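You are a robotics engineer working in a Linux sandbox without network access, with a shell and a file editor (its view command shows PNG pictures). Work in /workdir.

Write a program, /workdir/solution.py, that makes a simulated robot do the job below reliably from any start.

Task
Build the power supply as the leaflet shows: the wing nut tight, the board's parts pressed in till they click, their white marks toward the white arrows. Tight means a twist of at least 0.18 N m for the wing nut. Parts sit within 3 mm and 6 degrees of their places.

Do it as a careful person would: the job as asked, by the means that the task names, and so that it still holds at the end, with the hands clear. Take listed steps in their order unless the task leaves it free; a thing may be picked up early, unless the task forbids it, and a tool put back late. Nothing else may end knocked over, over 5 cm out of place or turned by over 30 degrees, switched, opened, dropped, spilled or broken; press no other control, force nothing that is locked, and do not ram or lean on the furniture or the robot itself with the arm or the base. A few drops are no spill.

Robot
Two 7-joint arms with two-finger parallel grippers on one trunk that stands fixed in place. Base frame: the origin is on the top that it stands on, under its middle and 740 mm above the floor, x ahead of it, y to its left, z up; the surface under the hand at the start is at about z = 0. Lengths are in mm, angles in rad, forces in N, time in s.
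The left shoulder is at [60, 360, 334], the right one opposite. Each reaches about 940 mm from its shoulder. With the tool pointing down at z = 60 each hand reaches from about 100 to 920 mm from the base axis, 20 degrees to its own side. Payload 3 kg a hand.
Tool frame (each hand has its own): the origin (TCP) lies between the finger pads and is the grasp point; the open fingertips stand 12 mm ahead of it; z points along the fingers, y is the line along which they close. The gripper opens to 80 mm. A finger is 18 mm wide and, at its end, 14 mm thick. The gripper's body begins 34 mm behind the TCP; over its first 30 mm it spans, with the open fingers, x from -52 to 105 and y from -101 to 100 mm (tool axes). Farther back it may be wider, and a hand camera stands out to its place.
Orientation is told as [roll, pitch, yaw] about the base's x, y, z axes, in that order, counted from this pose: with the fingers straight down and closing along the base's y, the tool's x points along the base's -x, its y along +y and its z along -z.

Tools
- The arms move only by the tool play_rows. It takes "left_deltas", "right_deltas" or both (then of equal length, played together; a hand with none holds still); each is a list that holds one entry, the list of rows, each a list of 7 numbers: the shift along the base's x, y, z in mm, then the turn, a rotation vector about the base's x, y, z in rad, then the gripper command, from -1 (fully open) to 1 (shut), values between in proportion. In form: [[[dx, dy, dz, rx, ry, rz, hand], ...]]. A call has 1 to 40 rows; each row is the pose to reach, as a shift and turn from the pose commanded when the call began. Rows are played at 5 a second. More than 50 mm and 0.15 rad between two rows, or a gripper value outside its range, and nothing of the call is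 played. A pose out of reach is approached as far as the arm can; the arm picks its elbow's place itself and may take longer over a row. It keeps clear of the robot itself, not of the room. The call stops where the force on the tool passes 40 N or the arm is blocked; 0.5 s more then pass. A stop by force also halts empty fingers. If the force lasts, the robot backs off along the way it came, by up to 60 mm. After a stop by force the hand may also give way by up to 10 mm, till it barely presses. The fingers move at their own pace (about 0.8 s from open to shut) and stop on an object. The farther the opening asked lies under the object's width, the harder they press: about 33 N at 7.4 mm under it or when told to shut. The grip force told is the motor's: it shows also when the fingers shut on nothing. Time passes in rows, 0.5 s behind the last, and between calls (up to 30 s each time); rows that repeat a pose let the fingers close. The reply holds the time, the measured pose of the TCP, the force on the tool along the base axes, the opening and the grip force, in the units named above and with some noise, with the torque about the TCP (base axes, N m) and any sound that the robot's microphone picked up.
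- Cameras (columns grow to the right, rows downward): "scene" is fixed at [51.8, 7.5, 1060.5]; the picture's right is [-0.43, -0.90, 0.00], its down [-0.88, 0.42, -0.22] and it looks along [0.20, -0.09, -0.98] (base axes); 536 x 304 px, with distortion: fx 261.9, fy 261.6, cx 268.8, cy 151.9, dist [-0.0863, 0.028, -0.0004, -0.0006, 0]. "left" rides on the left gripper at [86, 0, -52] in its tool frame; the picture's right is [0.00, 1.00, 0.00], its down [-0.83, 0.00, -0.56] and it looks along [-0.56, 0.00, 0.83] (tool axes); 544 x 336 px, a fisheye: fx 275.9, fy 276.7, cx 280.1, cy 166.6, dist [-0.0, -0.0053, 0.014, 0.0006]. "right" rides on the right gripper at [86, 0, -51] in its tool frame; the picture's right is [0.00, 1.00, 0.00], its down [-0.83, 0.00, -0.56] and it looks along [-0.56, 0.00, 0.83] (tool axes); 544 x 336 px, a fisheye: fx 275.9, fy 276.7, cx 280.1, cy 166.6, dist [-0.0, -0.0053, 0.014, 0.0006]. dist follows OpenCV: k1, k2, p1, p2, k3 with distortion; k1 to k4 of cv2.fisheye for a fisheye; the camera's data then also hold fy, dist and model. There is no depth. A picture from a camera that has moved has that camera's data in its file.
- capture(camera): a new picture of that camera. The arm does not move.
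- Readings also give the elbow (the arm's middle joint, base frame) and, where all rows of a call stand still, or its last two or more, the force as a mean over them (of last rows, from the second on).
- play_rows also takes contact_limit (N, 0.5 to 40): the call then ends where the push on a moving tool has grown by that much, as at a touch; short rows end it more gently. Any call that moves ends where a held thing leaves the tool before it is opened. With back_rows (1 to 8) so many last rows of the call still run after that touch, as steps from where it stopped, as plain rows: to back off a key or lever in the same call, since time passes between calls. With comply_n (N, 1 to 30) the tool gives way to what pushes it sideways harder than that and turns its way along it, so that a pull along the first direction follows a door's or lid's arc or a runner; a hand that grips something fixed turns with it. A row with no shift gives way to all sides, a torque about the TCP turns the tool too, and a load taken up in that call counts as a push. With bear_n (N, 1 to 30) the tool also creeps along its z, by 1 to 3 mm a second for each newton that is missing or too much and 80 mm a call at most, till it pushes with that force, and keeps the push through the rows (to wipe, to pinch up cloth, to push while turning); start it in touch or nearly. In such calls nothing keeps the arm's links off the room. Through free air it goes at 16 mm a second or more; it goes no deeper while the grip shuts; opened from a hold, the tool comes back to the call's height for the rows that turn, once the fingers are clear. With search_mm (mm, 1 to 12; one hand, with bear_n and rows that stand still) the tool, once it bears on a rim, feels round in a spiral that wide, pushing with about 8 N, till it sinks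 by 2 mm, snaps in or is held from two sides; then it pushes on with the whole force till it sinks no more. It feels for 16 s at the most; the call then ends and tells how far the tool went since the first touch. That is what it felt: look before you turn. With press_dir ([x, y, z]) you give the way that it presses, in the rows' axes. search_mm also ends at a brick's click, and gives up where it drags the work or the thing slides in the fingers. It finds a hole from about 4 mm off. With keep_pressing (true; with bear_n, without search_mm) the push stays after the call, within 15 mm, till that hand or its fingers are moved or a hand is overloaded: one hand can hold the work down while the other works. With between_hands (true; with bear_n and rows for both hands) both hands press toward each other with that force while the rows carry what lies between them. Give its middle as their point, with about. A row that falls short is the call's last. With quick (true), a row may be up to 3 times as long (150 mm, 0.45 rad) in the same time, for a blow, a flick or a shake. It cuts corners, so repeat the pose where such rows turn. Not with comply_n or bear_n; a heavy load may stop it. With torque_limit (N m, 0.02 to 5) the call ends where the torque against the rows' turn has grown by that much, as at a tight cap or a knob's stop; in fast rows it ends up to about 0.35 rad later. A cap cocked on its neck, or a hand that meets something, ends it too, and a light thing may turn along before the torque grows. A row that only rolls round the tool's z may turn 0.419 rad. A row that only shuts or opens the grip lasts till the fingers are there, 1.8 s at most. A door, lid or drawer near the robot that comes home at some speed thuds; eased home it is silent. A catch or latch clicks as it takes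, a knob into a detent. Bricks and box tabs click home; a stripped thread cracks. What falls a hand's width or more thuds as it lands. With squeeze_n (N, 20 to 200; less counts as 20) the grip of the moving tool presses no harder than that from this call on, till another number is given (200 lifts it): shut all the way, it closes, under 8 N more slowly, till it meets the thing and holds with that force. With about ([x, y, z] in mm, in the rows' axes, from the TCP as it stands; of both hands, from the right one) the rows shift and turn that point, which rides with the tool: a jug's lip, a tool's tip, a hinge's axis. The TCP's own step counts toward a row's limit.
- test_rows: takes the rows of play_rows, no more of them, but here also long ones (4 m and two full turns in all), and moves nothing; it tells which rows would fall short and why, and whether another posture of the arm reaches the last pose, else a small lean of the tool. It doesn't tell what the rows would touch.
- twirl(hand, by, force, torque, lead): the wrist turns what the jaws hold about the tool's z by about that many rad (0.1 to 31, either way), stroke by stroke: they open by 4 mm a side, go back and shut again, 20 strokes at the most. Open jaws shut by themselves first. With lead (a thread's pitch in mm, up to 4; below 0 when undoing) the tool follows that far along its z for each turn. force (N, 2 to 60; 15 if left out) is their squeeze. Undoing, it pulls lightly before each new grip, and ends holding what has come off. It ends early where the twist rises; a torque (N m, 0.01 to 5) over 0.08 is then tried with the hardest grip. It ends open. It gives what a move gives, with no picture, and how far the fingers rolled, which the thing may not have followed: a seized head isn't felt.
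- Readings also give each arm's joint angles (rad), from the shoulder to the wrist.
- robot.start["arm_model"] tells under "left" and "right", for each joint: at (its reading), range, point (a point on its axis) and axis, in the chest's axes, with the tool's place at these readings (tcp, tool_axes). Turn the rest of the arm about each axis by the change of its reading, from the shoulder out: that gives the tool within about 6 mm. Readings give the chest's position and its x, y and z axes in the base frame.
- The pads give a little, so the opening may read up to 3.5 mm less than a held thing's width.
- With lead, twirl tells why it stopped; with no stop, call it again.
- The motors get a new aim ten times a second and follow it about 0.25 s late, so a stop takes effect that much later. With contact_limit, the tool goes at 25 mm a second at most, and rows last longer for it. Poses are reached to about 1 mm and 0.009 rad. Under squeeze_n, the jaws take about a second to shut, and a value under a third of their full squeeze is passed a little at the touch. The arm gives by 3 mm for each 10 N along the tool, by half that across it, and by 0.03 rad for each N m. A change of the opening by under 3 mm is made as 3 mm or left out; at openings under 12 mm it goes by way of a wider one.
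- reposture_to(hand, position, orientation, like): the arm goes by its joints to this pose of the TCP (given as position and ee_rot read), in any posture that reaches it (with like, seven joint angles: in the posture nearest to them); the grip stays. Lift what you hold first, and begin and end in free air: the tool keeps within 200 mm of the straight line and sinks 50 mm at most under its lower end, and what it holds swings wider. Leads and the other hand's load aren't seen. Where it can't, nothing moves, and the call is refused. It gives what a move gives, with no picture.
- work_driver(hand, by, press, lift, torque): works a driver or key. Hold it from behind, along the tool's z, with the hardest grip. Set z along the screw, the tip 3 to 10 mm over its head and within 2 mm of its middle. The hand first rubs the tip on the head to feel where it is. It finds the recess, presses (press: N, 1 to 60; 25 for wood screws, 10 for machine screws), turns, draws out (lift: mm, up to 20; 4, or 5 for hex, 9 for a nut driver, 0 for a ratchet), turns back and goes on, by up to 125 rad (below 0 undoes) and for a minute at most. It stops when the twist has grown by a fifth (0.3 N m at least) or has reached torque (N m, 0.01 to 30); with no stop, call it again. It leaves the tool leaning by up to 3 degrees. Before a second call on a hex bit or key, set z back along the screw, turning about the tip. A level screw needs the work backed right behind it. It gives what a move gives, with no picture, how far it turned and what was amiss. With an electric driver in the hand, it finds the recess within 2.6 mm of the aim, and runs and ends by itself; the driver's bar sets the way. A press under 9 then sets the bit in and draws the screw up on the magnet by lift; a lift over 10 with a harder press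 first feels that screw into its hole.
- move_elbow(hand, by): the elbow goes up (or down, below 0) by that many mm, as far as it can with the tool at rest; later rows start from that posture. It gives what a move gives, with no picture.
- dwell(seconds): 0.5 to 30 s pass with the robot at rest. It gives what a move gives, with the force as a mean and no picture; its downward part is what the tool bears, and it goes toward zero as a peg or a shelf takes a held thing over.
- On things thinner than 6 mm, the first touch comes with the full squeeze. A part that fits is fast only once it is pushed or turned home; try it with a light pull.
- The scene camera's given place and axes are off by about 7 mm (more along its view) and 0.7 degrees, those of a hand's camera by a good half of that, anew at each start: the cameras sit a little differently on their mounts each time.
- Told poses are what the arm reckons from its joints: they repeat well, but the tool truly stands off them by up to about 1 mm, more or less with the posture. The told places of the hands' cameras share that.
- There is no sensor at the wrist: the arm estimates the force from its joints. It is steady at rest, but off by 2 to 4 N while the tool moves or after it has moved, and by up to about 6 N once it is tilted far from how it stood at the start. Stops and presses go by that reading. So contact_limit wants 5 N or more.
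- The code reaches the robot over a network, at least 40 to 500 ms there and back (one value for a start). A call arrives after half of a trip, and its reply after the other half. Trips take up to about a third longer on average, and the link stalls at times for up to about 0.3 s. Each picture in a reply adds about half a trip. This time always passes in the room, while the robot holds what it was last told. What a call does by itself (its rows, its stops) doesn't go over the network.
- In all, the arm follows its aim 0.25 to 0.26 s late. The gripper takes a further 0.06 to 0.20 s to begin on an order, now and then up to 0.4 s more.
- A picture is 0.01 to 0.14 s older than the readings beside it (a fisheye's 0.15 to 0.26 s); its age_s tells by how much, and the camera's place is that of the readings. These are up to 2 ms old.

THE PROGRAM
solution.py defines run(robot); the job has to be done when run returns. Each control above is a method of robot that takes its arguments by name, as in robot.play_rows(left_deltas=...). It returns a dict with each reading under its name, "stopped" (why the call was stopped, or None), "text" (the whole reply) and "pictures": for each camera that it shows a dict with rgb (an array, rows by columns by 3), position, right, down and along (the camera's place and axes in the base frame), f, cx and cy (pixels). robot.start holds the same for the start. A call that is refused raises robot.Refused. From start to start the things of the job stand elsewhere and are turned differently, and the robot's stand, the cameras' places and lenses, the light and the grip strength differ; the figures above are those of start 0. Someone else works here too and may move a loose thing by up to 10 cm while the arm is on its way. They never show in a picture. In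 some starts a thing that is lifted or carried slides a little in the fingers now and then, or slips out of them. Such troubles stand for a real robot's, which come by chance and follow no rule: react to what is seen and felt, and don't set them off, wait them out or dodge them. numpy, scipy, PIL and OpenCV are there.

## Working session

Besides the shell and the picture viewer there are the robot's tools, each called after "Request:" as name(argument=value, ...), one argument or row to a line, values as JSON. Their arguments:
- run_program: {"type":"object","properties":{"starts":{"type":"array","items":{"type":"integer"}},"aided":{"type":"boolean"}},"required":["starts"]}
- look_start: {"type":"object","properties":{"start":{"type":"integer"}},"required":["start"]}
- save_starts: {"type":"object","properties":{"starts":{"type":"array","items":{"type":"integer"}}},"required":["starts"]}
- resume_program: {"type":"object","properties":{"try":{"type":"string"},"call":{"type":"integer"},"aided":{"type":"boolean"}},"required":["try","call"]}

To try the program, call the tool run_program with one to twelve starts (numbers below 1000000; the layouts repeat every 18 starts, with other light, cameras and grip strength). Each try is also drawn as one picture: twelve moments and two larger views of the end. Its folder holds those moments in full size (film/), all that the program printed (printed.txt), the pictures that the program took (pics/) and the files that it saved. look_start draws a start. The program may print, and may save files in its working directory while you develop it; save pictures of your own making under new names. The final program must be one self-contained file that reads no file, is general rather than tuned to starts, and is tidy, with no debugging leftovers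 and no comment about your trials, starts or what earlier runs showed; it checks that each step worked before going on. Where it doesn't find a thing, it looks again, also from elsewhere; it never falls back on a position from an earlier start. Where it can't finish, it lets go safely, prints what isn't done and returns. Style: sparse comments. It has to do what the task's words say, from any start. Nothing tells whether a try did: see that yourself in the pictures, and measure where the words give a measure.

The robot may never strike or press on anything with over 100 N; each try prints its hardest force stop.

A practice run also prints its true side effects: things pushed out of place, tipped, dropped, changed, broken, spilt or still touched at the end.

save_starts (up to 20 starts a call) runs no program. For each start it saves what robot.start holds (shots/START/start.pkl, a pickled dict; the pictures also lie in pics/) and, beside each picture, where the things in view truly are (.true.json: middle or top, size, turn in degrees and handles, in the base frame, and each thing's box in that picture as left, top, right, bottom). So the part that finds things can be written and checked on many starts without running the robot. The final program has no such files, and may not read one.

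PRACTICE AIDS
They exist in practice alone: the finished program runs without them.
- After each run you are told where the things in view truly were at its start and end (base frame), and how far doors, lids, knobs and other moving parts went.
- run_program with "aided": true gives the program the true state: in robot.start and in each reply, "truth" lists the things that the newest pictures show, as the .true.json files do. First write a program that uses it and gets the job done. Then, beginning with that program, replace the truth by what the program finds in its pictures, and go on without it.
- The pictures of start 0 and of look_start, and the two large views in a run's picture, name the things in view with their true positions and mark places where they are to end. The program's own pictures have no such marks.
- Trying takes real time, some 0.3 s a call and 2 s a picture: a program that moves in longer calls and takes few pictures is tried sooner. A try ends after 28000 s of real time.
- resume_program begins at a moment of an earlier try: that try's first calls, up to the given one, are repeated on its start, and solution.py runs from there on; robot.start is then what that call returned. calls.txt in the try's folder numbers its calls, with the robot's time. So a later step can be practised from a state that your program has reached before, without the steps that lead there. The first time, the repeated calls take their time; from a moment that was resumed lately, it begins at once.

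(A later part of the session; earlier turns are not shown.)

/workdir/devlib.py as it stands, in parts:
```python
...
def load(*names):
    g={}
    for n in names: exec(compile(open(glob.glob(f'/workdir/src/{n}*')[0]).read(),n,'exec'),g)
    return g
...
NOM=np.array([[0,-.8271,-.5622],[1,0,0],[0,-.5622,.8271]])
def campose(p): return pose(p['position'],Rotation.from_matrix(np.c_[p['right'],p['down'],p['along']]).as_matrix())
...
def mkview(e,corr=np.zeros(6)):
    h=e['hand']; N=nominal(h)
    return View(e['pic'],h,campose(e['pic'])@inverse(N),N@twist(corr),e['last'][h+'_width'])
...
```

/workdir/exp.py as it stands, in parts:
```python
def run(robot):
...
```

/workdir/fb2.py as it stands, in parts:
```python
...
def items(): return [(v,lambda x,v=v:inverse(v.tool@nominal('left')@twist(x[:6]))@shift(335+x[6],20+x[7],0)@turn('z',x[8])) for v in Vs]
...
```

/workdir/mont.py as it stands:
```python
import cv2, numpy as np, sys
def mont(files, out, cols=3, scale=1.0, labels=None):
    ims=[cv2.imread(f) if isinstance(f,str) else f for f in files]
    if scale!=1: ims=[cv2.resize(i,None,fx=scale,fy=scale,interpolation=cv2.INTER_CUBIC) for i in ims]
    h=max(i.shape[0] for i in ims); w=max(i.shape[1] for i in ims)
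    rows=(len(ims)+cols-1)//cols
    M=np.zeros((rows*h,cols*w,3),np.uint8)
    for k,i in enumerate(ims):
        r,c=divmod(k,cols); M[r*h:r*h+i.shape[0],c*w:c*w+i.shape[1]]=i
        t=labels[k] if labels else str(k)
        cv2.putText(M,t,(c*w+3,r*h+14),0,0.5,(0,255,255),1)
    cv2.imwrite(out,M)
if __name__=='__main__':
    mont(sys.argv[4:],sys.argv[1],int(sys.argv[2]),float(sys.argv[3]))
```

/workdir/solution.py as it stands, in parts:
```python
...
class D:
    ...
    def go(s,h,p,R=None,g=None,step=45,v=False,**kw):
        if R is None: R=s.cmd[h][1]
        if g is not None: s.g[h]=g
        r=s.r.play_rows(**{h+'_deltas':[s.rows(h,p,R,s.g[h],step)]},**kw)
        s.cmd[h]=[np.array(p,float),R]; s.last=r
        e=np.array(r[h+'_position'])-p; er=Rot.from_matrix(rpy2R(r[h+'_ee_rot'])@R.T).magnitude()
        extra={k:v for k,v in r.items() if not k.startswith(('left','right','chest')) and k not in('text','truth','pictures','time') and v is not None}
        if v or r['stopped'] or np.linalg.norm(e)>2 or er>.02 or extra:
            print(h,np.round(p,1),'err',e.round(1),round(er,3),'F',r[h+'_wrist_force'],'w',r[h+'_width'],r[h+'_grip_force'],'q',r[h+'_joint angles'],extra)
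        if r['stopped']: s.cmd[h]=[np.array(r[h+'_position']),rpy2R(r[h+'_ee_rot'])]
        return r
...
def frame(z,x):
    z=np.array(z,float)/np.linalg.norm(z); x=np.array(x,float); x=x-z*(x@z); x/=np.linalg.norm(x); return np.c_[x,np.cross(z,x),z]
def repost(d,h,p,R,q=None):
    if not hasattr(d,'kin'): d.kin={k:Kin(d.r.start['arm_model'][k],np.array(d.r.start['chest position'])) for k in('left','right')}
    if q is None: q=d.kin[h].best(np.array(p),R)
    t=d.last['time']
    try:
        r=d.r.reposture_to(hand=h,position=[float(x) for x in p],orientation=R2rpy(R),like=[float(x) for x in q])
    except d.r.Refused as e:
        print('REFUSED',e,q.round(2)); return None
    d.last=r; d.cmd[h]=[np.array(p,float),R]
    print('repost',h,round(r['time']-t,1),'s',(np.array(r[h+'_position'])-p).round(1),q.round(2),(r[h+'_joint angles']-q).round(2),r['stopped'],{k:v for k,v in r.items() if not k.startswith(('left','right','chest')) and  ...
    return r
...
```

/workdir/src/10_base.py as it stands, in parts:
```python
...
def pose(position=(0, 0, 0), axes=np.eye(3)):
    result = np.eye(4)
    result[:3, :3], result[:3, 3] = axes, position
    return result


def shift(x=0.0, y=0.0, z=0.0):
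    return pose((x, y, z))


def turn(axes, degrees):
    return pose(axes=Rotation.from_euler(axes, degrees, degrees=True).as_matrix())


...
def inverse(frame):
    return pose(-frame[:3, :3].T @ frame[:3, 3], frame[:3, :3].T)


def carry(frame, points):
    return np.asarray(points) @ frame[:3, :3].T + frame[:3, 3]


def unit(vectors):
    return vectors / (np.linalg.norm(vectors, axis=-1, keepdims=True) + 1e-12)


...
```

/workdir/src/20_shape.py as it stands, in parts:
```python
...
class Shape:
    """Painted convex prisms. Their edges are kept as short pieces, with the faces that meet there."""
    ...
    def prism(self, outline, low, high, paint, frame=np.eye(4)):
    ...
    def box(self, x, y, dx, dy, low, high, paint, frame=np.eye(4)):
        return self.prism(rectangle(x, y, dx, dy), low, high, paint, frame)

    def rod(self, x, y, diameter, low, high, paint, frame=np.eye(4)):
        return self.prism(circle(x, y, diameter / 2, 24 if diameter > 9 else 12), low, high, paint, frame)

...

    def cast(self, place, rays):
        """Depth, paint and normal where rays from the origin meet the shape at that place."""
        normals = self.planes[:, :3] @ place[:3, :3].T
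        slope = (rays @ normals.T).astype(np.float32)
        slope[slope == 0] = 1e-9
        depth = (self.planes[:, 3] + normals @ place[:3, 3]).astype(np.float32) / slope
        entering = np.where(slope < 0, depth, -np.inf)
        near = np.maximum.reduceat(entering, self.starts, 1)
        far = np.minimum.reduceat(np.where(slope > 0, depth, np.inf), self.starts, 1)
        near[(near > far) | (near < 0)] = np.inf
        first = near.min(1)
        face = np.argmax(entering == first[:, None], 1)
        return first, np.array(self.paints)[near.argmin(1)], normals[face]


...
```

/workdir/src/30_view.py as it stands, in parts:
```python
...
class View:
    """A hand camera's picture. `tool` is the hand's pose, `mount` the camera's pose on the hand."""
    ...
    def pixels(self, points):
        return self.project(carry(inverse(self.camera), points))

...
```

View /workdir/tmp/a.png

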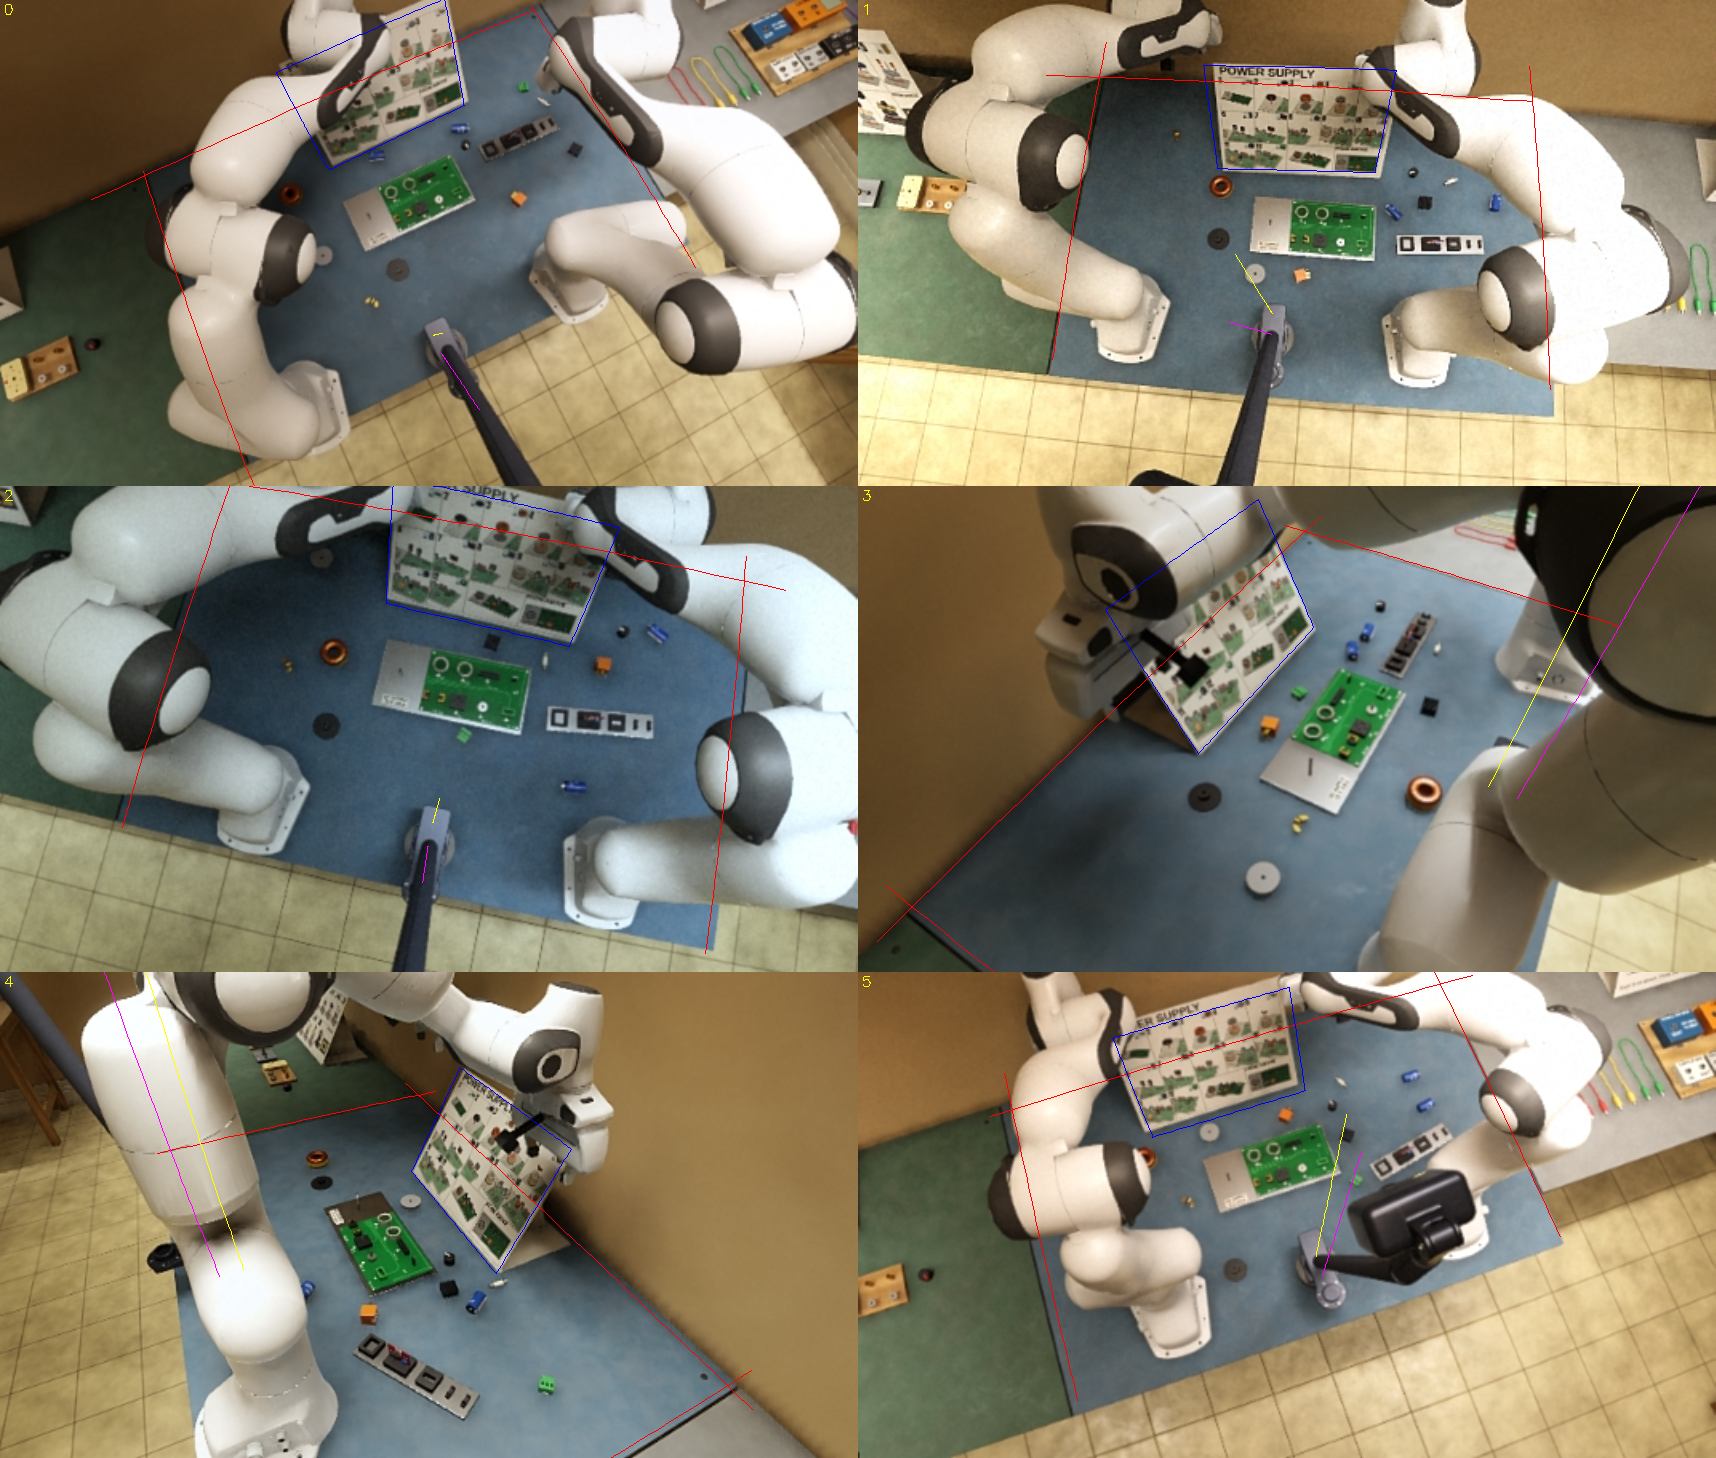

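```bash
cd /workdir; cat > chk.py <<'E'
from devlib import *
np.set_printoptions(precision=2,suppress=True,linewidth=150)
for run in('007_start3','005_start0'):
  L=pickle.load(open(f'runs/{run}/log.pkl','rb'))
  for h in HANDS:
    o=[]
    for e in L:
        if e['hand']!=h: continue
        d=e['last'];T=pose(d[h+'_position'],Rotation.from_euler('xyz',d[h+'_ee_rot']).as_matrix())@DOWN
        M=inverse(T)@campose(e['pic']); o+=[np.r_[M[:3,3],np.degrees(Rotation.from_matrix(NOM.T@M[:3,:3]).as_rotvec())]]
    o=np.array(o); print(run,h,o.mean(0),o.std(0))
    if run[2]=='7' and h=='left': print(o[:16])
# pole triangulation
L=pickle.load(open('runs/006_start0/log.pkl','rb'))+pickle.load(open('runs/005_start0/log.pkl','rb'))[-1:]
ims=[]
for e in (L[-7],L[-1],L[3]):
    v=mkview(e); im=e['pic']['rgb'][...,::-1].copy()
    for a,b in(([20,0,80],[-130,0,800]),([-80,0,85],[70,0,85]),([70,0,0],[70,0,85]),([790,-600,0],[790,600,0])):
        uv=v.pixels(np.linspace(a,b,30)); cv2.polylines(im,[uv.astype(np.int32)],False,(0,255,255),1)
    ims.append(cv2.rotate(im,cv2.ROTATE_180))
import json
for s in(4,10,16):
    d=pickle.load(open(f'shots/{s}/start.pkl','rb')); p=d['pictures']['scene']; C=campose(p); K=np.array([[p['f'],0,p['cx']],[0,p['fy'],p['cy']],[0,0,1]]); im=p['rgb'][...,::-1].copy()
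    for a,b in(([20,0,80],[-130,0,800]),([-80,0,85],[70,0,85])):
        P=carry(inverse(C),np.linspace(a,b,40)); uv=cv2.projectPoints(P,np.zeros(3),np.zeros(3),K,p['dist'])[0][:,0]; cv2.polylines(im,[uv.astype(np.int32)],False,(0,255,255),1)
    ims.append(im)
mont(ims,'tmp/a.png',3)
E
python3 chk.py
```

```text
007_start3 left [ 86.73   0.23 -51.85  -0.06   0.03  -0.05] [0.44 0.46 0.16 0.06 0.05 0.04]
[[ 86.98   0.4  -51.5   -0.11  -0.01  -0.05]
 [ 87.1    0.8  -51.7   -0.13   0.07   0.  ]
 [ 86.8    0.53 -52.1   -0.05   0.02  -0.08]
 [ 86.77   0.61 -51.79  -0.1    0.02  -0.1 ]
 [ 86.75   0.52 -51.79  -0.07   0.03  -0.06]
 [ 87.01   0.37 -51.73  -0.09   0.08  -0.05]
 [ 86.85   0.45 -51.74  -0.09   0.03  -0.04]
 [ 86.9    0.44 -51.9   -0.05   0.06   0.02]
 [ 86.8    0.36 -52.    -0.09   0.08  -0.05]
 [ 86.54   0.22 -51.48  -0.16  -0.02  -0.09]
 [ 87.3    0.7  -51.92  -0.13  -0.01  -0.02]
 [ 86.8    0.33 -51.93  -0.14   0.04  -0.12]
 [ 86.86   0.56 -51.82  -0.04   0.04  -0.02]
 [ 87.05  -0.64 -51.77  -0.06   0.07  -0.04]
 [ 85.92   0.6  -51.88  -0.01  -0.03  -0.1 ]
 [ 87.16  -0.58 -51.97  -0.05   0.06  -0.07]]
007_start3 right [ 86.46   0.22 -51.52  -0.04   0.01  -0.05] [0.32 0.37 0.12 0.05 0.05 0.04]
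005_start0 left [ 86.39  -0.2  -51.78   0.03   0.02  -0.  ] [0.44 0.32 0.18 0.07 0.06 0.06]
005_start0 right [ 85.61  -0.09 -50.38  -0.     0.01   0.03] [0.23 0.4  0.13 0.06 0.07 0.08]
```

View /workdir/tmp/a.png

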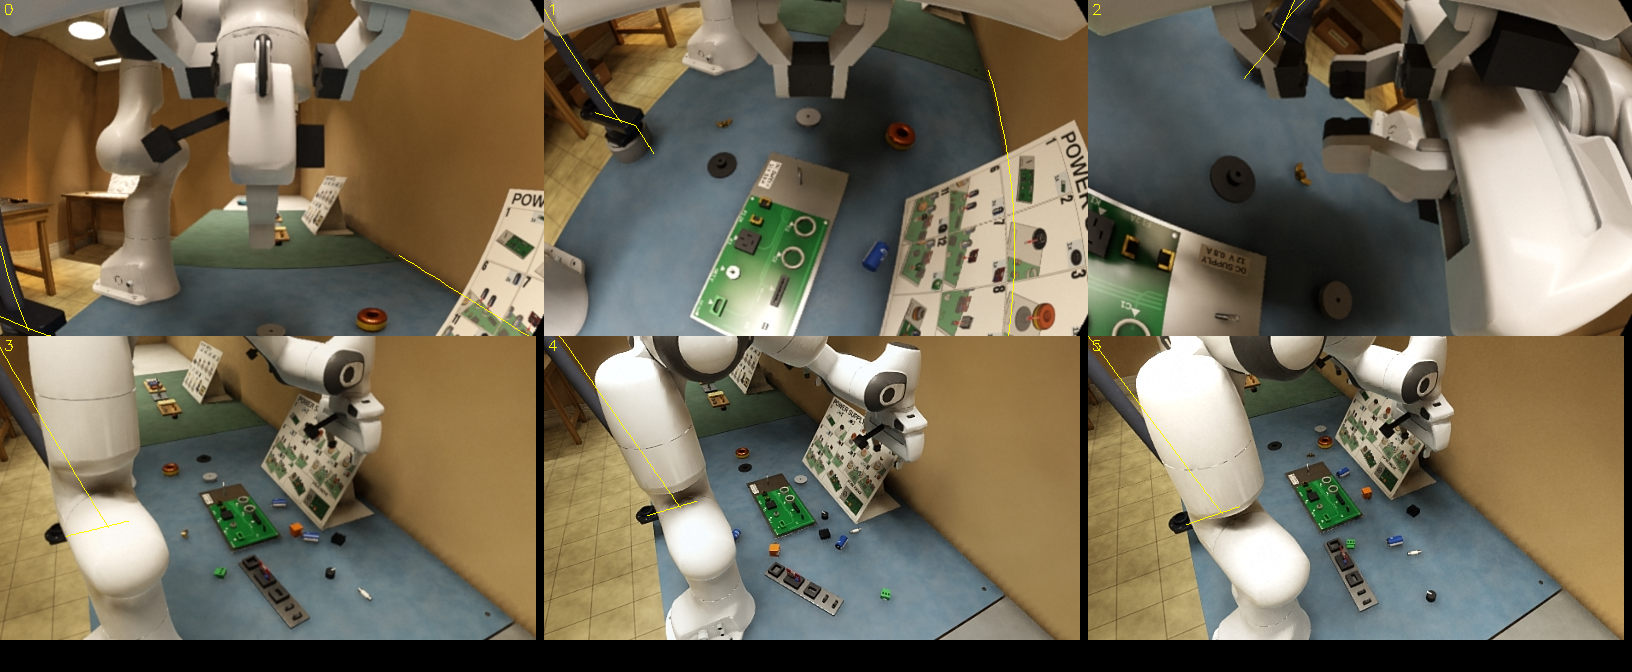

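```bash
cd /workdir
cd src; python3 - <<'E'
s=open('20_shape.py').read()
s=s.replace('''    def cast(self, place, rays):''','''    def distance(self, place, points):
        """How far the points are from the shape at that place, at least."""
        heights = carry(inverse(place), points) @ self.planes[:, :3].T - self.planes[:, 3]
        return np.maximum.reduceat(heights, self.starts, -1).min(-1)

    def cast(self, place, rays):''')
open('20_shape.py','w').write(s)
E
cat > 50_arm.py <<'E'

# ---------------------------------------------------------------- arms

def grid(xs, ys, zs):
    return np.stack(np.meshgrid(xs, ys, zs), -1).reshape(-1, 3)


def hand_balls(opening):
    """Balls (x, y, z, radius) in the tool's frame that enclose the hand and wrist."""
    balls = [(0, y, z, 27) for y in np.linspace(-84, 84, 7) for z in (-51, -82)]
    balls += [(-36, 0, -60, 29), (50, 0, -70, 18), (88, 0, -51, 21), (0, 0, -130, 62)]
    balls += [(0, side * (opening / 2 + y), z, r) for side in (-1, 1) for y, z, r in ((7, 3, 15), (17, -20, 18))]
    return np.array(balls, float)


def hand_points(opening):
    """Points on the hand's lower surfaces, in the tool's frame."""
    half = opening / 2
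    finger = np.vstack([grid([-9, 0, 9], [0, 7, 14], [12, 6, 0, -6]), grid([-10, 0, 10], [10, 21], [-15]),
                        grid([-10.5, 0, 10.5], [14, 27], [-24, -32])]) + (0, half, 0)
    body = np.vstack([grid([-15, 0, 15], np.linspace(-100, 100, 21), [-34]),
                      grid([-22, 22], np.linspace(-102, 102, 11), [-46, -70, -98]),
                      grid([-52, -40], [-16, 0, 16], [-42, -60, -79])])
    camera = carry(shift(88, 0, -51) @ turn("y", -34), grid([-13, 0, 13], [-13, 0, 13], [-13, 0, 13]))
    return np.vstack([finger, finger * (1, -1, 1), body, camera])


def segment_distance(points, first, last):
    run = last - first
    share = np.clip(np.sum((points - first) * run, -1) / np.sum(run * run, -1), 0, 1)
    return np.linalg.norm(points - first - share[..., None] * run, axis=-1)


class Arm:
    """One arm's kinematics and its present state."""

    def __init__(self, hand, start):
        model, chest = start["arm_model"][hand], np.array(start["chest position"])
        self.hand = hand
        self.pivots, self.axes = np.array(model["point"]) + chest, unit(np.array(model["axis"]))
        self.rest, (self.low, self.high) = np.array(model["at"]), np.array(model["range"]).T
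        self.rest_tool = pose(model["tcp"] + chest, Rotation.from_matrix(np.transpose(model["tool_axes"])).as_matrix())
        self.crosses = np.array([np.cross(np.eye(3), axis) for axis in self.axes])
        self.shoulder = self.pivots[0]
        self.side = np.sign(self.shoulder[1])
        self.read(start)
        self.aim, self.asked, self.squeeze = self.tool, self.opening, None
        self.told_mount = inverse(self.tool) @ camera_pose(start["pictures"][hand])
        self.mount = self.told_mount
        self.mount_samples = []
        self.load = None

    def read(self, reply):
        angles = Rotation.from_euler("xyz", reply[self.hand + "_ee_rot"])
        self.tool = pose(reply[self.hand + "_position"], angles.as_matrix()) @ DOWN
        self.joints = np.array(reply[self.hand + "_joint angles"])
        self.opening = reply[self.hand + "_width"]
        self.force = np.array(reply[self.hand + "_wrist_force"])
        self.moment = np.array(reply[self.hand + "_moment"])

    def forward(self, joints):
        """Tool positions and axes, and the joints' pivots and axes, for rows of joint angles."""
        joints = np.atleast_2d(joints)
        spin, offset = np.tile(np.eye(3), (len(joints), 1, 1)), np.zeros((len(joints), 3))
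        pivots, axes = np.zeros((2, len(joints), 7, 3))
        for j, cross in enumerate(self.crosses):
            pivots[:, j], axes[:, j] = spin @ self.pivots[j] + offset, spin @ self.axes[j]
            angle = (joints[:, j] - self.rest[j])[:, None, None]
            spin = spin @ (np.eye(3) + np.sin(angle) * cross + (1 - np.cos(angle)) * (cross @ cross))
            offset = pivots[:, j] - spin @ self.pivots[j]
        return spin @ self.rest_tool[:3, 3] + offset, spin @ self.rest_tool[:3, :3], pivots, axes

    def tool_at(self, joints):
        position, spin = self.forward(joints)[:2]
        return pose(position[0], spin[0])

    def solve(self, target, seeds, steps=40):
        """Joint angles near the seeds that reach the target, which of them do, and how nimble they are."""
        joints = np.atleast_2d(seeds).copy()
        for _ in range(steps):
            position, spin, pivots, axes = self.forward(joints)
            turning = Rotation.from_matrix(target[:3, :3] @ spin.transpose(0, 2, 1)).as_rotvec()
            error = np.c_[(target[:3, 3] - position) / 400, turning]
            rates = np.concatenate([np.cross(axes, position[:, None] - pivots) / 400, axes], 2)
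            square = rates.transpose(0, 2, 1) @ rates
            if np.abs(error).max() < 2e-4:
                break
            step = (rates @ np.linalg.solve(square + 1e-3 * np.eye(6), error[..., None]))[..., 0]
            step *= np.minimum(1, 0.5 / (np.abs(step).max(1, keepdims=True) + 1e-9))
            joints = np.clip(joints + step, self.low + 0.07, self.high - 0.07)
        return joints, np.linalg.norm(error, axis=1) < 2e-3, np.sqrt(np.abs(np.linalg.eigvalsh(square)[:, 0]))

    def balls(self, joints):
        """Centres and radii of balls round the links (the first LINK_BALLS), the hand and its load."""
        position, spin, pivots, axes = self.forward(joints)
        shoulder, upper, elbow, wrist = (pivots[:, j] for j in (1, 2, 3, 4))
        forearm = axes[:, 4] * np.sign(np.sum(axes[:, 4] * (wrist - elbow), 1))[:, None]
        back = -spin[:, :, 2]
        links = [(shoulder + (upper - shoulder) * share, 66) for share in (0.3, 0.6, 0.9)]
        links += [(elbow + axes[:, 3] * side, 66) for side in (-45, 45)]
        links += [(wrist - forearm * length, 64) for length in (330, 255)]
        links += [(wrist - forearm * length + axes[:, 5] * side * out, 54) for side in (-1, 1)
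                  for length, out in ((175, 25), (90, 55), (0, 70))]
        links += [(wrist, 58), (position + back * 175, 55), (position + back * 225, 55)]
        carried = hand_balls(self.opening)
        if self.load is not None:
            carried = np.vstack([carried, self.load.ball()])
        centres = np.concatenate([np.stack([centre for centre, _ in links], 1),
                                  position[:, None] + carried[:, :3] @ spin.transpose(0, 2, 1)], 1)
        return centres, np.r_[[radius for _, radius in links], carried[:, 3]], pivots


LINK_BALLS, FOREARM_BALLS, WRIST_BALLS = 16, 7, 9


def camera_pose(picture):
    axes = np.c_[picture["right"], picture["down"], picture["along"]]
    return pose(picture["position"], Rotation.from_matrix(axes).as_matrix())

E
cat > 55_motion.py <<'E'

# ---------------------------------------------------------------- moving

MAST = np.array([[10, 0, 70], [-150, 0, 800]], float)
MAST_FOOT = Shape(1e3).box(-10, 0, 165, 60, 0, 100, "other").rod(0, 0, 100, 0, 60, "other")
ARM_FOOT = Shape(1e3).rod(0, 0, 150, 0, 150, "other").box(-85, 0, 140, 190, 0, 25, "other").box(
    -70, 0, 140, 130, 0, 130, "other")


class Motion:
    """Moves the arms without touching the room, the things on the bench or each other."""

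    def __init__(self, robot):
        self.robot = robot
        self.arms = [Arm(hand, robot.start) for hand in HANDS]
        self.random = np.random.default_rng(0)
        self.reply = robot.start

    def bulk(self):
        """Rough shapes and places of all that stands in the room."""
        raise NotImplementedError

    def other(self, arm):
        return self.arms[1 - self.arms.index(arm)]

    def call(self, control, **arguments):
        self.reply = getattr(self.robot, control)(**arguments)
        for arm in self.arms:
            arm.read(self.reply)
        return self.reply

    def fixed_distance(self, points):
        room = [points[..., 2], segment_distance(points, *MAST) - 30, MAST_FOOT.distance(np.eye(4), points)]
        for arm in self.arms:
            room.append(ARM_FOOT.distance(shift(*arm.shoulder[:2]), points))
        return np.min(room, 0)

    def clearance(self, arm, joints, with_hand=True, partner=None):
        """The room that the arm has in each posture. `partner` is a posture for the other arm, met hand to hand."""
        centres, radii, pivots = arm.balls(joints)
        if not with_hand:
            centres, radii = centres[:, :LINK_BALLS], radii[:LINK_BALLS]
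        room = self.fixed_distance(centres)
        for shape, place in self.bulk():
            room = np.minimum(room, shape.distance(place, centres))
        mate = self.other(arm)
        mate_centres, mate_radii, _ = mate.balls(mate.joints if partner is None else partner)
        apart = np.linalg.norm(centres[:, :, None] - mate_centres[0], axis=-1) - mate_radii
        if partner is not None:
            apart[:, LINK_BALLS:, LINK_BALLS:] = np.inf
        room = np.minimum(room, apart.min(-1))
        for column, first in ((mate.shoulder, 0), (arm.shoulder, FOREARM_BALLS)):
            far = centres[:, first:]
            trunk = np.minimum(segment_distance(far, column * (1, 1, 0), column) - 68,
                               np.linalg.norm(far - column, axis=-1) - 100)
            room[:, first:] = np.minimum(room[:, first:], trunk)
        upper = segment_distance(centres[:, LINK_BALLS - 3:], pivots[:, 1:2], pivots[:, 2:3]) - 62
        room[:, LINK_BALLS - 3:] = np.minimum(room[:, LINK_BALLS - 3:], upper)
        return (room - radii).min(1)

    def postures(self, arm, stations, partner=None, last_with_hand=False):
        """Postures at the first station from which the tool can glide through the others: (cost, joints), best first."""
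        seeds = self.random.uniform(arm.low, arm.high, (130, 7))
        seeds[:60, [1, 3, 5]] = self.random.normal((0, 2.2, 1), 0.4, (60, 3))
        seeds[:60, [0, 2, 4]] *= 0.4
        seeds[0] = arm.joints
        first, good, nimble = arm.solve(stations[0], seeds)
        first, nimble = first[good], nimble[good]
        if not len(first):
            return []
        joints, slack = first, np.minimum(first - arm.low, arm.high - first)
        room = self.clearance(arm, first, partner=partner)
        for before, station in zip(stations, stations[1:]):
            distance, angle = gap(before, station)
            for step in blend(before, station, int(max(distance / 50, angle / 25)) + 1):
                moved, good, now_nimble = arm.solve(step, joints, 12)
                good &= np.abs(moved - joints).max(1) < 0.7
                joints, nimble = moved, np.minimum(nimble, now_nimble)
                slack = np.minimum(slack, np.minimum(joints - arm.low, arm.high - joints))
                room = np.minimum(room, np.where(good, self.clearance(arm, joints, last_with_hand, partner), -1))
        cost = (12 * np.sum(np.maximum(0.45 - slack, 0) ** 2, 1) + 60 * np.maximum(0.2 - nimble, 0) ** 2
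                + (np.maximum(40 - room, 0) / 30) ** 2 + 0.04 * np.sum((first - arm.joints) ** 2, 1)
                + 0.12 * np.sum(first[:, [2, 4]] ** 2, 1) + 0.05 * first[:, 0] ** 2)
        order = [k for k in np.argsort(cost) if room[k] > 3 and slack[k].min() > 0.1 and nimble[k] > 0.04]
        return [(cost[k], first[k]) for k in order]

    def route(self, arm, goal, partner=None):
        """Joint angles to pass on a clear way to the goal, or None."""
        ends = np.array([arm.joints, goal])
        tight = self.clearance(arm, ends, partner=partner)

        def free(first, last):
            line = np.linspace(first, last, int(np.abs(last - first).max() / 0.03) + 2)
            away = np.abs(line[:, None] - ends).max(2)
            needed = np.minimum(25, (np.minimum(tight, 25) - 2 + 40 * np.maximum(away - 0.1, 0)).min(1))
            return all(np.all(self.clearance(arm, line[k::4], partner=partner) > needed[k::4])
                       for k in (0, 2, 1, 3) if k < len(line))

        if free(*ends):
            return [goal]
        trees = [[(ends[0], None)], [(ends[1], None)]]
        for attempt in range(1200):
            grown, target = trees[attempt % 2], trees[1 - attempt % 2]
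            wish = np.clip(self.random.normal(ends[0] + self.random.random() * (ends[1] - ends[0]),
                                              0.3 + attempt / 400), arm.low + 0.1, arm.high - 0.1)
            near = min(grown, key=lambda node: np.sum((node[0] - wish) ** 2))
            node = (near[0] + (wish - near[0]) * min(1, 0.7 / np.abs(wish - near[0]).max()), near)
            if not free(near[0], node[0]):
                continue
            grown.append(node)
            across = min(target, key=lambda other: np.sum((other[0] - node[0]) ** 2))
            if free(node[0], across[0]):
                head, tail = (node, across) if attempt % 2 == 0 else (across, node)
                way = lineage(head)[::-1] + lineage(tail)
                short = [0]
                while short[-1] < len(way) - 1:
                    here = short[-1]
                    short.append(next(k for k in range(len(way) - 1, here, -1)
                                      if k == here + 1 or free(way[here], way[k])))
                return [way[k] for k in short[1:]]
        return None

    def travel(self, arm, goal, target=None, partner=None):
        """Goes to a posture through free air; False if there is no way."""
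        for _ in range(4):
            way = self.route(arm, goal, partner)
            if way is None:
                return False
            stops = np.vstack([np.linspace(first, last, int(np.abs((last - first) * SWING).max()) + 2)[1:]
                               for first, last in zip([arm.joints] + way, way)])
            if all(self.reposture(arm, joints, target if k == len(stops) - 1 else None)
                   for k, joints in enumerate(stops)):
                return True
        return False

    def reposture(self, arm, joints, target=None, splits=2):
        target = arm.tool_at(joints) if target is None else target
        angles = Rotation.from_matrix((target @ DOWN)[:3, :3]).as_euler("xyz")
        try:
            self.call("reposture_to", hand=arm.hand, position=target[:3, 3].tolist(),
                      orientation=angles.tolist(), like=joints.tolist())
        except self.robot.Refused as refusal:
            debug("refused", refusal, arm.joints, joints)
            return (splits > 0 and self.reposture(arm, (arm.joints + joints) / 2, None, splits - 1)
                    and self.reposture(arm, joints, target, splits - 1))
        arrived = gap(arm.tool, target)[0] < 4 and not self.reply["stopped"]
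        if not arrived or np.abs(arm.joints - joints).max() > 0.2: debug("reposture off", self.reply["stopped"], gap(arm.tool, target), arm.joints - joints)
        arm.aim = target if arrived else arm.tool
        return arrived

    def reach(self, arm, stations, options=None, partner=None):
        """Brings the tool to the first station, in a posture that suits the others; False if it cannot."""
        options = self.postures(arm, stations, partner) if options is None else options
        tried = []
        for _, joints in options:
            if len(tried) < 3 and all(np.abs(joints - old).max() > 0.8 for old in tried):
                if self.travel(arm, joints, stations[0], partner):
                    return True
                tried.append(joints)
        return False

    def play(self, arm, targets, opening=None, **options):
        """Plays one row for each pose. Gives why the call was stopped, or None."""
        if opening is not None:
            arm.asked = opening
        grip = float(np.clip(1 - arm.asked / 40, -1, 1))
        rows = [[*(target[:3, 3] - arm.aim[:3, 3]).tolist(),
                 *Rotation.from_matrix(target[:3, :3] @ arm.aim[:3, :3].T).as_rotvec().tolist(), grip]
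                for target in targets]
        self.call("play_rows", **{arm.hand + "_deltas": [rows]}, **options)
        distance, angle = gap(arm.tool, targets[-1])
        astray = self.reply["stopped"] or "bear_n" in options or distance > 6 or angle > 2
        if astray and not options: debug("astray", self.reply["stopped"], distance, angle, arm.joints)
        arm.aim = arm.tool if astray else targets[-1]
        return self.reply["stopped"]

    def glide(self, arm, target, step=30, opening=None, **options):
        """Moves the tool in a straight line, by `step` in each row."""
        distance, angle = gap(arm.aim, target)
        count = min(int(max(distance / step, angle / 7)) + 1, 38)
        return self.play(arm, blend(arm.aim, target, count) + [target], opening, **options)

    def jaws(self, arm, opening, squeeze=None):
        options = {} if squeeze is None else {"squeeze_n": squeeze}
        self.play(arm, [arm.aim] * 3, opening, **options)

    def look(self, arm):
        picture = self.robot.capture(camera=arm.hand)["pictures"][arm.hand]
        camera = camera_pose(picture)
        tool = pose(arm.tool[:3, 3], camera[:3, :3] @ TOLD_MOUNT[:3, :3].T)
        view = View(picture, arm.hand, tool, arm.mount, arm.opening)
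        record(view, picture, self)
        return view


SWING = np.array([1.1, 1.1, 1.1, 1.1, 0.8, 0.8, 0.3])
TOLD_MOUNT = shift(86.5, 0, -51.7) @ turn("y", -34.2) @ turn("z", 90)


def blend(first, last, count):
    turning = Rotation.from_matrix(last[:3, :3] @ first[:3, :3].T).as_rotvec()
    return [pose(first[:3, 3] + (last[:3, 3] - first[:3, 3]) * share,
                 Rotation.from_rotvec(turning * share).as_matrix() @ first[:3, :3])
            for share in np.arange(1, count + 1) / count]


def lineage(node):
    return [] if node is None else [node[0]] + lineage(node[1])


def viewpoint(arm, spot, yaw, tilt, distance):
    """The tool's pose at which the camera looks at the spot, `tilt` degrees off the vertical."""
    camera = turn("z", yaw) @ turn("y", 34.2 - tilt) @ DOWN @ pose(axes=TOLD_MOUNT[:3, :3])
    return shift(*spot) @ camera @ shift(z=-distance) @ inverse(TOLD_MOUNT)

E
cat > 15_debug.py <<'E'
import pickle, time
np.set_printoptions(precision=2, suppress=True, linewidth=170)
LOG = []
TAG = [""]
def debug(*a):
    print("  .", *[round(float(x), 2) if isinstance(x, (float, np.floating)) else x for x in a], flush=True)
def record(view, picture, cell):
    LOG.append(dict(tag=TAG[0], pic=picture, hand=view.hand, tool=view.tool, mount=view.mount, opening=view.opening, truth=cell.reply.get("truth"), time=cell.reply["time"]))
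def save_log():
    pickle.dump(LOG, open("log.pkl", "wb"))
E
sed -i '/self.told_mount = inverse/d; s/self.mount = self.told_mount/self.mount = TOLD_MOUNT/; /self.mount_samples/d' 50_arm.py
cd ..; cat > exp.py <<'E'
def truths(reply):
    T={}
    for t in reply['truth']: T.setdefault(t['name'].split()[-1],[]).append(t)
    return T
LEAF=Shape(1e3).prism([(-100,0),(100,0),(45,268),(33,268)],-213,213,'white',FRONT)
class Exp(Motion):
    def __init__(s,robot):
        super().__init__(robot); s.things=[(Shape(1e3).box(700,0,600,3000,0,275,'other'),np.eye(4)),(Shape(1e3).box(300,0,600,1300,0,65,'other'),np.eye(4))]
    def bulk(s): return s.things
    def known(s,T):
        s.things=[]
        for n,ts in T.items():
            for t in ts:
                F=shift(*t['centre'][:2])@turn('z',t['yaw']+90); z=t['foot_top_z'][1]
                if n=='leaflet': s.things.append((LEAF,F))
                elif n in('chassis','holder'): s.things.append((Shape(1e3).box(0,0,t['size'][1],t['size'][0],0,z,'other'),F))
                else: s.things.append((Shape(1e3).box(0,0,max(t['size']),max(t['size']),0,z,'other'),F))
        c=T['chassis'][0]['centre']; s.things.append((Shape(1e3).box(c[0]+500,0,200,3000,0,2000,'other'),np.eye(4)))
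    def park(s,arm):
        s.reach(arm,[shift(330,arm.side*520,340)@DOWN])
def run(robot):
    t0=time.time(); c=Exp(robot); T=truths(robot.start)
    try:
        for arm in c.arms:
            c.glide(arm,shift(z=max(0,350-arm.tool[2,3]))@arm.aim)
        c.park(c.arms[1])
        for arm,spots in zip(c.arms,([(400,30),(230,60),(230,330),(480,330)],[(480,-470),(230,-470),(230,-170),(420,-200)])):
            for x,y in spots:
                TAG[0]='survey'
                ok=c.reach(arm,[viewpoint(arm,(x,y,0),0,0,420)])
                if ok: c.look(arm)
                else: debug('no survey',x,y)
                for n,ts in truths(c.reply).items():
                    if len(ts)>=len(T.get(n,[])): T[n]=ts
            c.park(arm)
        debug('survey',time.time()-t0,c.reply['time'],len(T))
        c.known(T); ch=np.array(T['chassis'][0]['centre'])*[1,1,0]
        for arm in c.arms:
            TAG[0]='calib'
            for dy,yaw,tilt,dist in((-40,0,34,175),(-40,85,25,175),(-40,0,0,200),(-40,-85,25,175),(-40,-170*arm.side,25,185)):
                if c.reach(arm,[viewpoint(arm,ch+(0,dy,16),yaw,tilt,dist)]): c.look(arm)
                else: debug('no calib',arm.hand,yaw)
            c.park(arm)
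        debug('calib',time.time()-t0,c.reply['time'])
        for n in 'seat transformer disc nut capacitor card sink fuse relay knob plug'.split():
            for t in T[n]:
                TAG[0]=n; p=np.array(t['centre']); k=0
                for arm in (c.arms if p[1]>0 else c.arms[::-1]):
                    for yaw,tilt in((0,34),(-100,30),(100,30),(0,5),(180,30),(50,20),(-50,20)):
                        V=viewpoint(arm,p,yaw,tilt,165); o=c.postures(arm,[V])
                        if o and o[0][0]<3.5 and k<3 and c.reach(arm,[V],o): c.look(arm); k+=1
                    if k: break
                    c.park(arm)
                c.park(arm); debug(n,arm.hand,k)
        debug('end',time.time()-t0,c.reply['time'])
    finally: save_log()
E
cat src/{10,15,20,25,30,50,55}_*.py exp.py > solution.py
```

```text
(no output)
```

Request:
run_program(
  starts=[8],
  aided=true,
)

```text
start 8: the program ran to its end; ended at 357 s after 291 calls; force stops 0; side effects: none; picture: runs/008_start8/film.png
truly, at the start (base frame, mm): transformer seat middle [105.0, 240.0, 8.0], turned 71.0 degrees; toroid transformer middle [356.0, 389.0, 14.0], turned 101.0 degrees; clamp disc middle [523.0, 229.0, 8.0], turned 156.0 degrees; wing nut middle [546.0, 353.0, 7.0], turned 16.0 degrees; can capacitor middle [73.0, -196.0, 13.0], turned 125.0 degrees; can capacitor middle [173.0, -281.0, 13.0], turned 105.0 degrees; regulator card middle [257.0, -267.0, 35.0], turned -90.0 degrees; heat sink middle [367.0, -266.0, 11.0], turned -99.0 degrees; cartridge fuse middle [306.0, -314.0, 5.0], turned -61.0 degrees; plug-in relay middle [269.0, -424.0, 19.0], turned -78.0 degrees; pointer knob middle [529.0, -375.0, 10.0], turned 44.0 degrees; terminal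 plug middle [174.0, -142.0, 8.0], turned -157.0 degrees; power supply leaflet middle [559.0, -47.0, 133.0], turned -84.0 degrees; parts holder middle [260.0, -295.0, 11.0], turned -90.0 degrees
truly, at the end (base frame, mm): transformer seat middle [105.0, 240.0, 8.0], turned 71.0 degrees; toroid transformer middle [356.0, 389.0, 14.0], turned 101.0 degrees; clamp disc middle [523.0, 229.0, 8.0], turned 156.0 degrees; wing nut middle [546.0, 353.0, 7.0], turned 16.0 degrees; can capacitor middle [73.0, -196.0, 13.0], turned 125.0 degrees; can capacitor middle [173.0, -281.0, 13.0], turned 105.0 degrees; regulator card middle [257.0, -267.0, 35.0], turned -90.0 degrees; heat sink middle [367.0, -266.0, 11.0], turned -99.0 degrees; cartridge fuse middle [306.0, -314.0, 5.0], turned -61.0 degrees; plug-in relay middle [269.0, -424.0, 19.0], turned -78.0 degrees; pointer knob middle [529.0, -375.0, 10.0], turned 44.0 degrees; terminal plug middle [174.0, -142.0, 8.0], turned -157.0 degrees; parts holder middle [260.0, -295.0, 11.0], turned -90.0 degrees
0.72  1.56]
  . refused it found no way there; nothing moved [ 0.47  0.72  0.89  2.09 -0.23  0.7   1.63] [ 0.4   0.81  0.96  2.1  -0.32  0.71  1.59]
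  . refused it found no way there; nothing moved [ 0.46  0.74  0.9   2.1  -0.23  0.7   1.59] [ 0.4   0.81  0.96  2.1  -0.32  0.71  1.59]
  . refused it found no way there; nothing moved [ 0.46  0.74  0.9   2.1  -0.23  0.7   1.59] [ 0.34  0.9   1.03  2.1  -0.4   0.72  1.56]
  . refused it found no way there; nothing moved [ 0.46  0.74  0.9   2.1  -0.23  0.7   1.59] [ 0.4   0.82  0.97  2.1  -0.32  0.71  1.57]
  . refused it found no way there; nothing moved [ 0.46  0.74  0.9   2.1  -0.23  0.7   1.59] [ 0.43  0.78  0.93  2.1  -0.27  0.71  1.58]
  . refused it found no way there; nothing moved [1.24 0.34 0.08 2.15 0.48 0.85 1.15] [ 1.84  0.55 -0.5   2.04  0.96  0.99  0.68]
  . refused it found no way there; nothing moved [ 1.52  0.44 -0.18  2.1   0.71  0.92  0.93] [ 1.84  0.55 -0.5   2.04  0.96  0.99  0.68]
  . refused it found no way there; nothing moved [ 1.52  0.44 -0.18  2.1   0.71  0.92  0.93] [ 1.68  0.5  -0.34  2.07  0.83  0.95  0.8 ]
  . refused it found no way there; nothing moved [ 1.52  0.44 -0.18  2.1   0.71  0.92  0.93] [ 1.84  0.55 -0.5   2.04  0.96  0.99  0.68]
  . refused it found no way there; nothing moved [ 1.52  0.44 -0.18  2.1   0.71  0.92  0.93] [ 1.68  0.5  -0.34  2.07  0.83  0.95  0.8 ]
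  . refused it found no way there; nothing moved [ 1.59  0.47 -0.26  2.08  0.77  0.93  0.87] [ 1.68  0.5  -0.34  2.07  0.83  0.95  0.8 ]
  . refused it found no way there; nothing moved [ 1.59  0.47 -0.26  2.08  0.77  0.93  0.87] [ 1.84  0.55 -0.5   2.04  0.96  0.99  0.68]
  . refused it found no way there; nothing moved [ 1.59  0.47 -0.26  2.08  0.77  0.93  0.87] [ 1.72  0.51 -0.38  2.06  0.87  0.96  0.77]
  . refused it found no way there; nothing moved [ 1.59  0.47 -0.26  2.08  0.77  0.93  0.87] [ 1.66  0.49 -0.32  2.07  0.82  0.95  0.82]
  . refused it found no way there; nothing moved [ 1.59  0.47 -0.26  2.08  0.77  0.93  0.87] [ 1.84  0.55 -0.5   2.04  0.96  0.99  0.68]
  . refused it found no way there; nothing moved [ 1.59  0.47 -0.26  2.08  0.77  0.93  0.87] [ 1.72  0.51 -0.38  2.06  0.87  0.96  0.77]
  . refused it found no way there; nothing moved [ 1.59  0.47 -0.26  2.08  0.77  0.93  0.87] [ 1.66  0.49 -0.32  2.07  0.82  0.95  0.82]
  . capacitor left 1
  . capacitor left 1
  . card right 1
  . sink right 3
  . fuse right 3
  . relay right 1
  . knob right 3
  . plug right 3
  . end 132.84 357.0
```

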